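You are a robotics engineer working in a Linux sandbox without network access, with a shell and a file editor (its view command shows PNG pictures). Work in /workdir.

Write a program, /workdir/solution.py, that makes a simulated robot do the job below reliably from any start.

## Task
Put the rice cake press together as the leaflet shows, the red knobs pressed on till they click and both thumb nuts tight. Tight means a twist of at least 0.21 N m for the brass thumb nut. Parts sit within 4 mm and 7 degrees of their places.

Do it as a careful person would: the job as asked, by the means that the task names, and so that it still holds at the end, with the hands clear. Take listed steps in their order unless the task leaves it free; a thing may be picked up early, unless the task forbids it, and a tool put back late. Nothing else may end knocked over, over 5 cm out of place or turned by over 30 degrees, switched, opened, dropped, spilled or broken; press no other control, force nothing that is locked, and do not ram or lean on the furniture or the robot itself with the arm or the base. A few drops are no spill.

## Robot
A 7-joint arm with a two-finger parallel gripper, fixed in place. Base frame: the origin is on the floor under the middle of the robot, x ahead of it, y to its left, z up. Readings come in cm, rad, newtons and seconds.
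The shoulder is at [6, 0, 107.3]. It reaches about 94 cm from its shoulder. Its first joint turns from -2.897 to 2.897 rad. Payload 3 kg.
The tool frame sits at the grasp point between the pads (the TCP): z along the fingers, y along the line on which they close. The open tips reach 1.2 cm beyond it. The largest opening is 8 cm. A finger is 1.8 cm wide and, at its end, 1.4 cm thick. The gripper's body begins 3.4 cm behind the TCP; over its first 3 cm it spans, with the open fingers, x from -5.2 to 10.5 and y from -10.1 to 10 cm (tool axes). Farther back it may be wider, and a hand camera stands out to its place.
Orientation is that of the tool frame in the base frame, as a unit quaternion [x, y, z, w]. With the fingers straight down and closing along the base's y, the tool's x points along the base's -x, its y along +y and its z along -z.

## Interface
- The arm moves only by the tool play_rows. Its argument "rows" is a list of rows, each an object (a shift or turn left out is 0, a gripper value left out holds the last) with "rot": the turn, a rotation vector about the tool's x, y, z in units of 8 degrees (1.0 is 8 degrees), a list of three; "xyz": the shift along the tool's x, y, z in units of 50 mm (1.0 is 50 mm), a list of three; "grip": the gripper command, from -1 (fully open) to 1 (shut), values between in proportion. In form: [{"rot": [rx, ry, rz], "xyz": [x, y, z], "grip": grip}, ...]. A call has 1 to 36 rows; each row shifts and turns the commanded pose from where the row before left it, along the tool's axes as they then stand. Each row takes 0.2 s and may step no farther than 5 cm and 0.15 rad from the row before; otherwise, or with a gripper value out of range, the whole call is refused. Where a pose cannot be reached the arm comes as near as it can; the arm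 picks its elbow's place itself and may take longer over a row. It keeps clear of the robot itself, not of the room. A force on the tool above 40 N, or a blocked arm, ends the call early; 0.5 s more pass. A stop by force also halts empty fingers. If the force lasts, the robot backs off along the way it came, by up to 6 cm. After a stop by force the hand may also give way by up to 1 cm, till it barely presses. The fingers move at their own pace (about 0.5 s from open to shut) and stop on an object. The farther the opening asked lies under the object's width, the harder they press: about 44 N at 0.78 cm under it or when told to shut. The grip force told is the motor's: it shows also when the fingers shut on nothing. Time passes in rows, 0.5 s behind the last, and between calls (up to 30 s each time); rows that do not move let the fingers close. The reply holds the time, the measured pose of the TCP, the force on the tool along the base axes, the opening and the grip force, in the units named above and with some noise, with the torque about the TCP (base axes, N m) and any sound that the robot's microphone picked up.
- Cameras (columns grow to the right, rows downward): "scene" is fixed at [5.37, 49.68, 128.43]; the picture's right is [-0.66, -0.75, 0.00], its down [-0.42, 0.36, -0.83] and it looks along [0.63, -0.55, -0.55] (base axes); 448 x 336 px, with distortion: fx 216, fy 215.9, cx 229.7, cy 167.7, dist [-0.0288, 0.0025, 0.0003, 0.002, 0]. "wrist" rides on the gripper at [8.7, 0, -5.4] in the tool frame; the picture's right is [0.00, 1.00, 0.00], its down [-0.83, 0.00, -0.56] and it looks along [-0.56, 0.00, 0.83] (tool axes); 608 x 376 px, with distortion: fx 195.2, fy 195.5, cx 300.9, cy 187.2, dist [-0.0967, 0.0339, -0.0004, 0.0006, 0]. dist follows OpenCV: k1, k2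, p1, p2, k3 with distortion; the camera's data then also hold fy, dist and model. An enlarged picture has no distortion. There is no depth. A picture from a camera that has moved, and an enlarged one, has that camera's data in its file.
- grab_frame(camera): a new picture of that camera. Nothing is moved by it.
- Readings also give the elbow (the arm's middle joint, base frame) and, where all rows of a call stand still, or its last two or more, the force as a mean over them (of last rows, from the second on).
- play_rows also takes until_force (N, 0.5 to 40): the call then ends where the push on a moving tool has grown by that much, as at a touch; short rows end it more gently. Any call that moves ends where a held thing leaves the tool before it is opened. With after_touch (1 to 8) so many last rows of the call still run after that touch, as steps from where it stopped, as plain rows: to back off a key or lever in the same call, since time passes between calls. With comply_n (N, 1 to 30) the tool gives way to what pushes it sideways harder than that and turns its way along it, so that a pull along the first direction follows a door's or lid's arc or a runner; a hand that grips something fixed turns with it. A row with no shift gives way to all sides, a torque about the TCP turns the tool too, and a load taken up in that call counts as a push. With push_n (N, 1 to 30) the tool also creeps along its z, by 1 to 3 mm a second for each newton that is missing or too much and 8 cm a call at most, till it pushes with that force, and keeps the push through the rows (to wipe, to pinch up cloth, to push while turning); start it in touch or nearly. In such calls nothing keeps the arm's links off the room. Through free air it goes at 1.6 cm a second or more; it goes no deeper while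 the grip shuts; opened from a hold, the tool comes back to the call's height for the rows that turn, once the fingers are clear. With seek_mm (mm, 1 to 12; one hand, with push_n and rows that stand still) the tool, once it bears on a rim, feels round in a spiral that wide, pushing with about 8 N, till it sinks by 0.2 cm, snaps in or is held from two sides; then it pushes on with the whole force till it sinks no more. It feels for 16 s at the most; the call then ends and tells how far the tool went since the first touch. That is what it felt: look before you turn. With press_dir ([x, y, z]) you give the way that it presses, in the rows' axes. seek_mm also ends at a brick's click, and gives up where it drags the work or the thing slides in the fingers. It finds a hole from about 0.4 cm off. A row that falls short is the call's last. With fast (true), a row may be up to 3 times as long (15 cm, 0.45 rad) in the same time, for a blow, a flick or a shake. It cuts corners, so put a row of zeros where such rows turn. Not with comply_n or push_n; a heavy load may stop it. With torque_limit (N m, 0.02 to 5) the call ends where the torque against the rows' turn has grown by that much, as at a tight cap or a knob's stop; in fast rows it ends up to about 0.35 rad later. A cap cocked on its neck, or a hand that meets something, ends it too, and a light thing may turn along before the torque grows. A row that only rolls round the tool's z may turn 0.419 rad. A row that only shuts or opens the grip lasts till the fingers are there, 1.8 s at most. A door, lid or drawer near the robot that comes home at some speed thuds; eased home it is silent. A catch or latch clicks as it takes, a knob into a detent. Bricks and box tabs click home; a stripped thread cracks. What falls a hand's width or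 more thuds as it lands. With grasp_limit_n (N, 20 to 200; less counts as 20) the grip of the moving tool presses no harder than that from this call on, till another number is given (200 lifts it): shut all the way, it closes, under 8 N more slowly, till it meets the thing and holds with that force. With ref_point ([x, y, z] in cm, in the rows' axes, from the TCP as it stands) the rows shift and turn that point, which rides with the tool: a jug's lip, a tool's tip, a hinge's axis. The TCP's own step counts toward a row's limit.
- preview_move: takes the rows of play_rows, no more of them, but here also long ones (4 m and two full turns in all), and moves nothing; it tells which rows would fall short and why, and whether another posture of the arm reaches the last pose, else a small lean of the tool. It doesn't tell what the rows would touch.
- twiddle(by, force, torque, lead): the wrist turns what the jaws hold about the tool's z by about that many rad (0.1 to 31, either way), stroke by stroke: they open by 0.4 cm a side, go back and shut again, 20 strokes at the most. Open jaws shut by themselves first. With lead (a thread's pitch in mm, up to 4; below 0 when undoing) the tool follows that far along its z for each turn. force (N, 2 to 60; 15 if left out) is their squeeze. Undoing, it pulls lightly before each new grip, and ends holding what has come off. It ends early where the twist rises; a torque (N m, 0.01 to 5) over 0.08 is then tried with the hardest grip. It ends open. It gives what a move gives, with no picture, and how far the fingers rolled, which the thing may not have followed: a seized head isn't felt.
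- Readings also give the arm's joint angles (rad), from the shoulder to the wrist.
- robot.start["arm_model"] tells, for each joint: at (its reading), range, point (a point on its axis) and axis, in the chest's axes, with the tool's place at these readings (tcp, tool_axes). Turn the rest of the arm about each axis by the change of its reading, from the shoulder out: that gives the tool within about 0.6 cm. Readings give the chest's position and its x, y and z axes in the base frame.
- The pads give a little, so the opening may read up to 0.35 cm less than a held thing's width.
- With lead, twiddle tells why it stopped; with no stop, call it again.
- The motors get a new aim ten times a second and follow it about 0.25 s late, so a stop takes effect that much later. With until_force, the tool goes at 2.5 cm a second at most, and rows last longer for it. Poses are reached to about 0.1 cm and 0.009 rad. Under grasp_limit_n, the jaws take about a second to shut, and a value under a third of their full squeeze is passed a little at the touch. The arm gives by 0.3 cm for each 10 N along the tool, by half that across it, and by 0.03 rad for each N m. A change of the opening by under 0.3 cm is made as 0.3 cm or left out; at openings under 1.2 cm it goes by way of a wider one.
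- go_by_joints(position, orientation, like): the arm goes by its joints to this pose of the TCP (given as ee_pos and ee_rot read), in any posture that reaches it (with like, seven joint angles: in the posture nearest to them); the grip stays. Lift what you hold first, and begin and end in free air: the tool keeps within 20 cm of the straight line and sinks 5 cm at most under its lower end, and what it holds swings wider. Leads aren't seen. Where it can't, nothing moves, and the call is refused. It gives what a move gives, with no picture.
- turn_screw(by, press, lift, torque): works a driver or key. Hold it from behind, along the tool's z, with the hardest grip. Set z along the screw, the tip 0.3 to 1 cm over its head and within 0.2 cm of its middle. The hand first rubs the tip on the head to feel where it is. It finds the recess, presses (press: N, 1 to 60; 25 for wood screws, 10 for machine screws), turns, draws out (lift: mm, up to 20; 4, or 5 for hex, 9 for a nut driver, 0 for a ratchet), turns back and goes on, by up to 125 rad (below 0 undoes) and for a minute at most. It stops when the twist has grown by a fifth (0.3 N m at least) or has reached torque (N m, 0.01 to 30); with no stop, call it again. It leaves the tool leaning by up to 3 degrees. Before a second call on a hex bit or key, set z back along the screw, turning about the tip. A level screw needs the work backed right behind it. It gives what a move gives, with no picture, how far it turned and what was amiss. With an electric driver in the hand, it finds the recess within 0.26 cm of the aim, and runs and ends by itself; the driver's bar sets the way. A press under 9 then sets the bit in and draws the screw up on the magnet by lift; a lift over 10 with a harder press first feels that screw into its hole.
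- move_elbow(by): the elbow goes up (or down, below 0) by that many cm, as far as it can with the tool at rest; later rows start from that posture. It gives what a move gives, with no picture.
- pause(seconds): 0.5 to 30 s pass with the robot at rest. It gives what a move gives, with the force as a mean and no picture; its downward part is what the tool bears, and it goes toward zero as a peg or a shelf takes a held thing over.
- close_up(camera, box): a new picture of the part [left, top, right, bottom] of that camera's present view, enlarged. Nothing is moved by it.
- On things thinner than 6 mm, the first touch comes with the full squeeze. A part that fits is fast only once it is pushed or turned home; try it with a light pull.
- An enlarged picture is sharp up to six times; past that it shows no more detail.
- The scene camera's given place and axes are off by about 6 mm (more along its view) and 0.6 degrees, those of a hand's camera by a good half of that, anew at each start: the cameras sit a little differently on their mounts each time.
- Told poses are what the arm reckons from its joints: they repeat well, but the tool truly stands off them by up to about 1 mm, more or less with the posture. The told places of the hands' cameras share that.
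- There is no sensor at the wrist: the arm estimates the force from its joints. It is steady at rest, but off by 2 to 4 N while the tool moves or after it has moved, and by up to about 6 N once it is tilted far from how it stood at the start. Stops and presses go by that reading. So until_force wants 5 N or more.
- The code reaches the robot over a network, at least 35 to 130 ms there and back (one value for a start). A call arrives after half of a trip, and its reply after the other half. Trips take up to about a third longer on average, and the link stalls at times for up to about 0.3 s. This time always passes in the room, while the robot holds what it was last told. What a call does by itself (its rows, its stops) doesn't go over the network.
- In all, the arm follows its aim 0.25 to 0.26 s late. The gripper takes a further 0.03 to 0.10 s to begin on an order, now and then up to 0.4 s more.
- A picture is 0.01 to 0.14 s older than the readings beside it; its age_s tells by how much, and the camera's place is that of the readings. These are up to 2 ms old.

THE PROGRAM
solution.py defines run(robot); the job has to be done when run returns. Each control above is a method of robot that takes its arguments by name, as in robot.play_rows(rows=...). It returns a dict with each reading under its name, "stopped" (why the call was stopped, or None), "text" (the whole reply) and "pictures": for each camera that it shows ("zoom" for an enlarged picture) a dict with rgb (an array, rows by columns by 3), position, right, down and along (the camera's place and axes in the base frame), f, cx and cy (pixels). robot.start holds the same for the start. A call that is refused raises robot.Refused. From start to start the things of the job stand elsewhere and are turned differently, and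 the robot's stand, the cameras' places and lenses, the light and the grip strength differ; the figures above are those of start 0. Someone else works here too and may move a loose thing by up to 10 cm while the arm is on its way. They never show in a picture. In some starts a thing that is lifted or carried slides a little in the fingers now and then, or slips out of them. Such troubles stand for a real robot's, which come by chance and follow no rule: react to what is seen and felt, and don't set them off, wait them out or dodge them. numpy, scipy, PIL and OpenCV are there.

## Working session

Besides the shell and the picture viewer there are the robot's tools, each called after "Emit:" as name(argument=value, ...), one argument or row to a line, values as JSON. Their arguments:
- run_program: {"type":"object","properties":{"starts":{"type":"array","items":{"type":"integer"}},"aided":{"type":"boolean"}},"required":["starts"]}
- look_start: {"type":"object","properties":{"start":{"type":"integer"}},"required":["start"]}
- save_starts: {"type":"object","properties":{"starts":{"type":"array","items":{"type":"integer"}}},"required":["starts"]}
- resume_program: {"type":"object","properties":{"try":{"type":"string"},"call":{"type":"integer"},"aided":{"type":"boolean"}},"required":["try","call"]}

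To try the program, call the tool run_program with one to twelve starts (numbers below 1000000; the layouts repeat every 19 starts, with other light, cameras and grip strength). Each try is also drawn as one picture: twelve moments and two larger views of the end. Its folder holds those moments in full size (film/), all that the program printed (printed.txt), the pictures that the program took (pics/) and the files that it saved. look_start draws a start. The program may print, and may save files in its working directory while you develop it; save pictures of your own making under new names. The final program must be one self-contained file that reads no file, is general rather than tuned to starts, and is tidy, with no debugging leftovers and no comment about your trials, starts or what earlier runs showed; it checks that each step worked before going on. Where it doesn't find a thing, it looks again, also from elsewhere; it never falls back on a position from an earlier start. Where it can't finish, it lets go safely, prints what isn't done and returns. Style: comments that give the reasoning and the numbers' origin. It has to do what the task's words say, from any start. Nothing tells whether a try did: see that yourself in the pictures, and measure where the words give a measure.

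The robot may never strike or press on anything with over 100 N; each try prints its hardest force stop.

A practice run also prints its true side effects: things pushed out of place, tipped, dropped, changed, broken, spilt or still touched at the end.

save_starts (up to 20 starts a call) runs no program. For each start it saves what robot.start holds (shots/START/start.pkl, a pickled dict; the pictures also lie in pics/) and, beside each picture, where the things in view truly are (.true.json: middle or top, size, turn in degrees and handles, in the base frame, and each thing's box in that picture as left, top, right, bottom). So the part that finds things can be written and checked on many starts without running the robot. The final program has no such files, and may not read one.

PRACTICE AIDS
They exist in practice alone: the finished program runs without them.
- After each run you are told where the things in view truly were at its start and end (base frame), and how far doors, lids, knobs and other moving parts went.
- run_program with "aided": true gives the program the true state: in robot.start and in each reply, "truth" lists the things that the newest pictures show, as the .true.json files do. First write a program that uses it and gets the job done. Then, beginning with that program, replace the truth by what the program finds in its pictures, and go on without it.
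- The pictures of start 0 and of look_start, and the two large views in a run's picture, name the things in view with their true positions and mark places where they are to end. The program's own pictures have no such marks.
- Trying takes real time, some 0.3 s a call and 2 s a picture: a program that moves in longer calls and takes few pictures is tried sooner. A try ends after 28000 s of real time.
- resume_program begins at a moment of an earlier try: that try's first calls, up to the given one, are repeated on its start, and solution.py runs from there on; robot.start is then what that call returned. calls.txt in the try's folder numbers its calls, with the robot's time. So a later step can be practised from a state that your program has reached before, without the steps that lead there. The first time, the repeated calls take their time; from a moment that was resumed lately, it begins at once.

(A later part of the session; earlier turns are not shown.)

View /workdir/runs/076_start83/film.png

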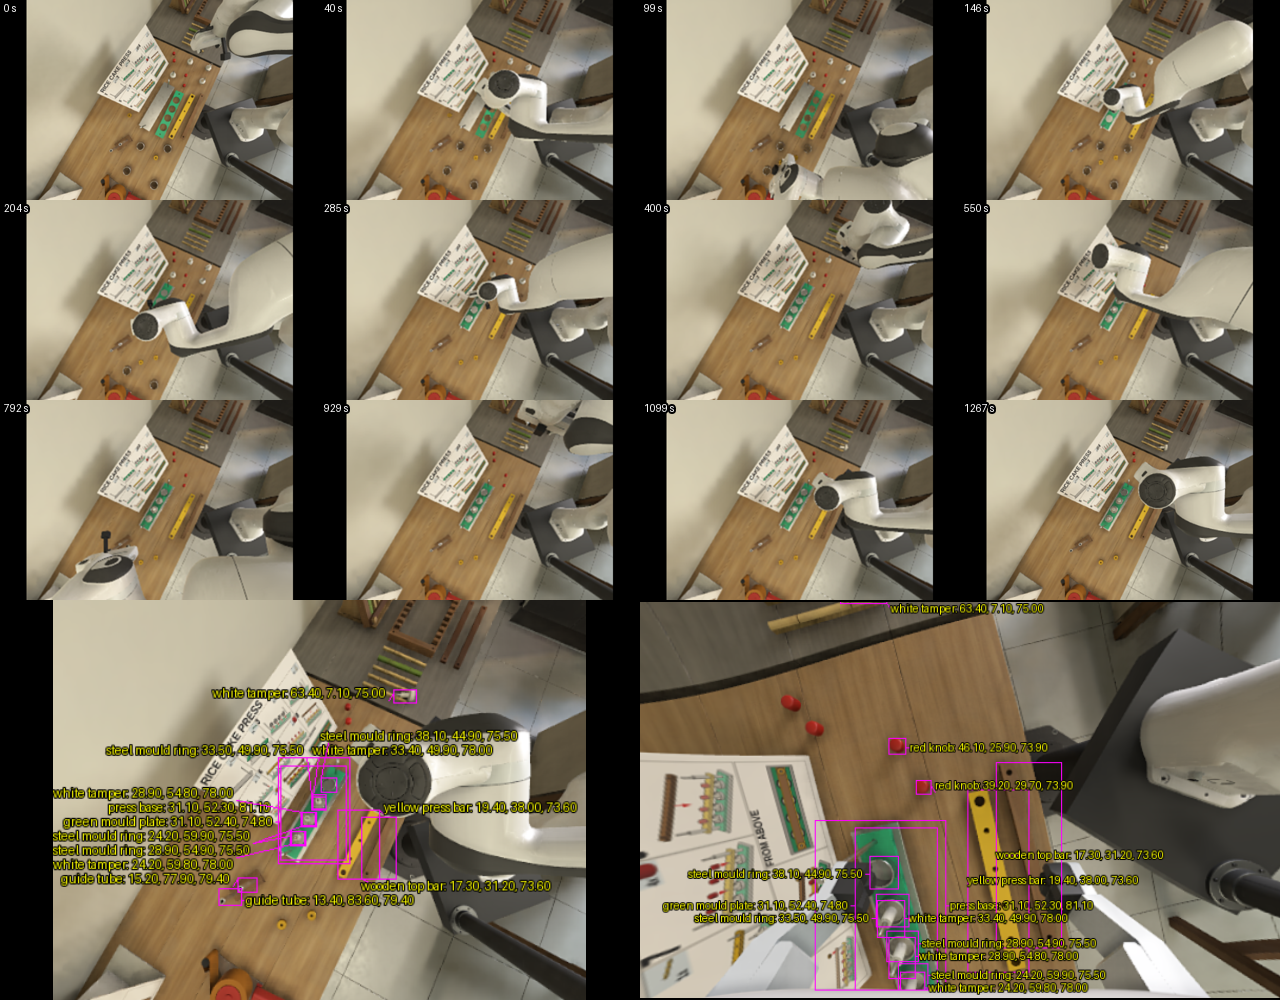

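```bash
cd /workdir && cat -n runs/076_start83/printed.txt | cut -c1-160; echo; grep -c "slipped out" runs/076_start*/printed.txt; for d in runs/076_start*; do cmp -s $d/solution.py solution.py && echo -n "same " || echo -n "DIFF "; done; echo
```

```text
     1	Looking again, since the tamper slipped out.
     2	Looking again, since no tamper is to be seen.
     3	Looking again, since no tamper is to be seen.
     4	Looking again, since no tamper is to be seen.
     5	Looking again, since no tamper is to be seen.
     6	Looking again, since no tamper is to be seen.
     7	Looking again, since no tamper is to be seen.
     8	Looking again, since no tamper is to be seen.
     9	Looking again, since no tamper is to be seen.
    10	Looking again, since no tamper is to be seen.
    11	Looking again, since no tamper is to be seen.
    12	Looking again, since no tamper is to be seen.
    13	Looking again, since no tamper is to be seen.
    14	Looking again, since no tamper is to be seen.
    15	Looking again, since no tamper is to be seen.
    16	Looking again, since no tamper is to be seen.
    17	Giving up, since no tamper is to be seen. Not done: tamper, tube, tube, press bar, knob, knob, knob, knob, top bar, nut, nut.

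runs/076_start79/printed.txt:1
runs/076_start80/printed.txt:2
runs/076_start81/printed.txt:0
runs/076_start82/printed.txt:3
runs/076_start83/printed.txt:1
runs/076_start84/printed.txt:0
runs/076_start85/printed.txt:0
runs/076_start86/printed.txt:0
runs/076_start87/printed.txt:1
runs/076_start88/printed.txt:1
runs/076_start89/printed.txt:0
runs/076_start90/printed.txt:0
same same same same same same same same same same same same 
```

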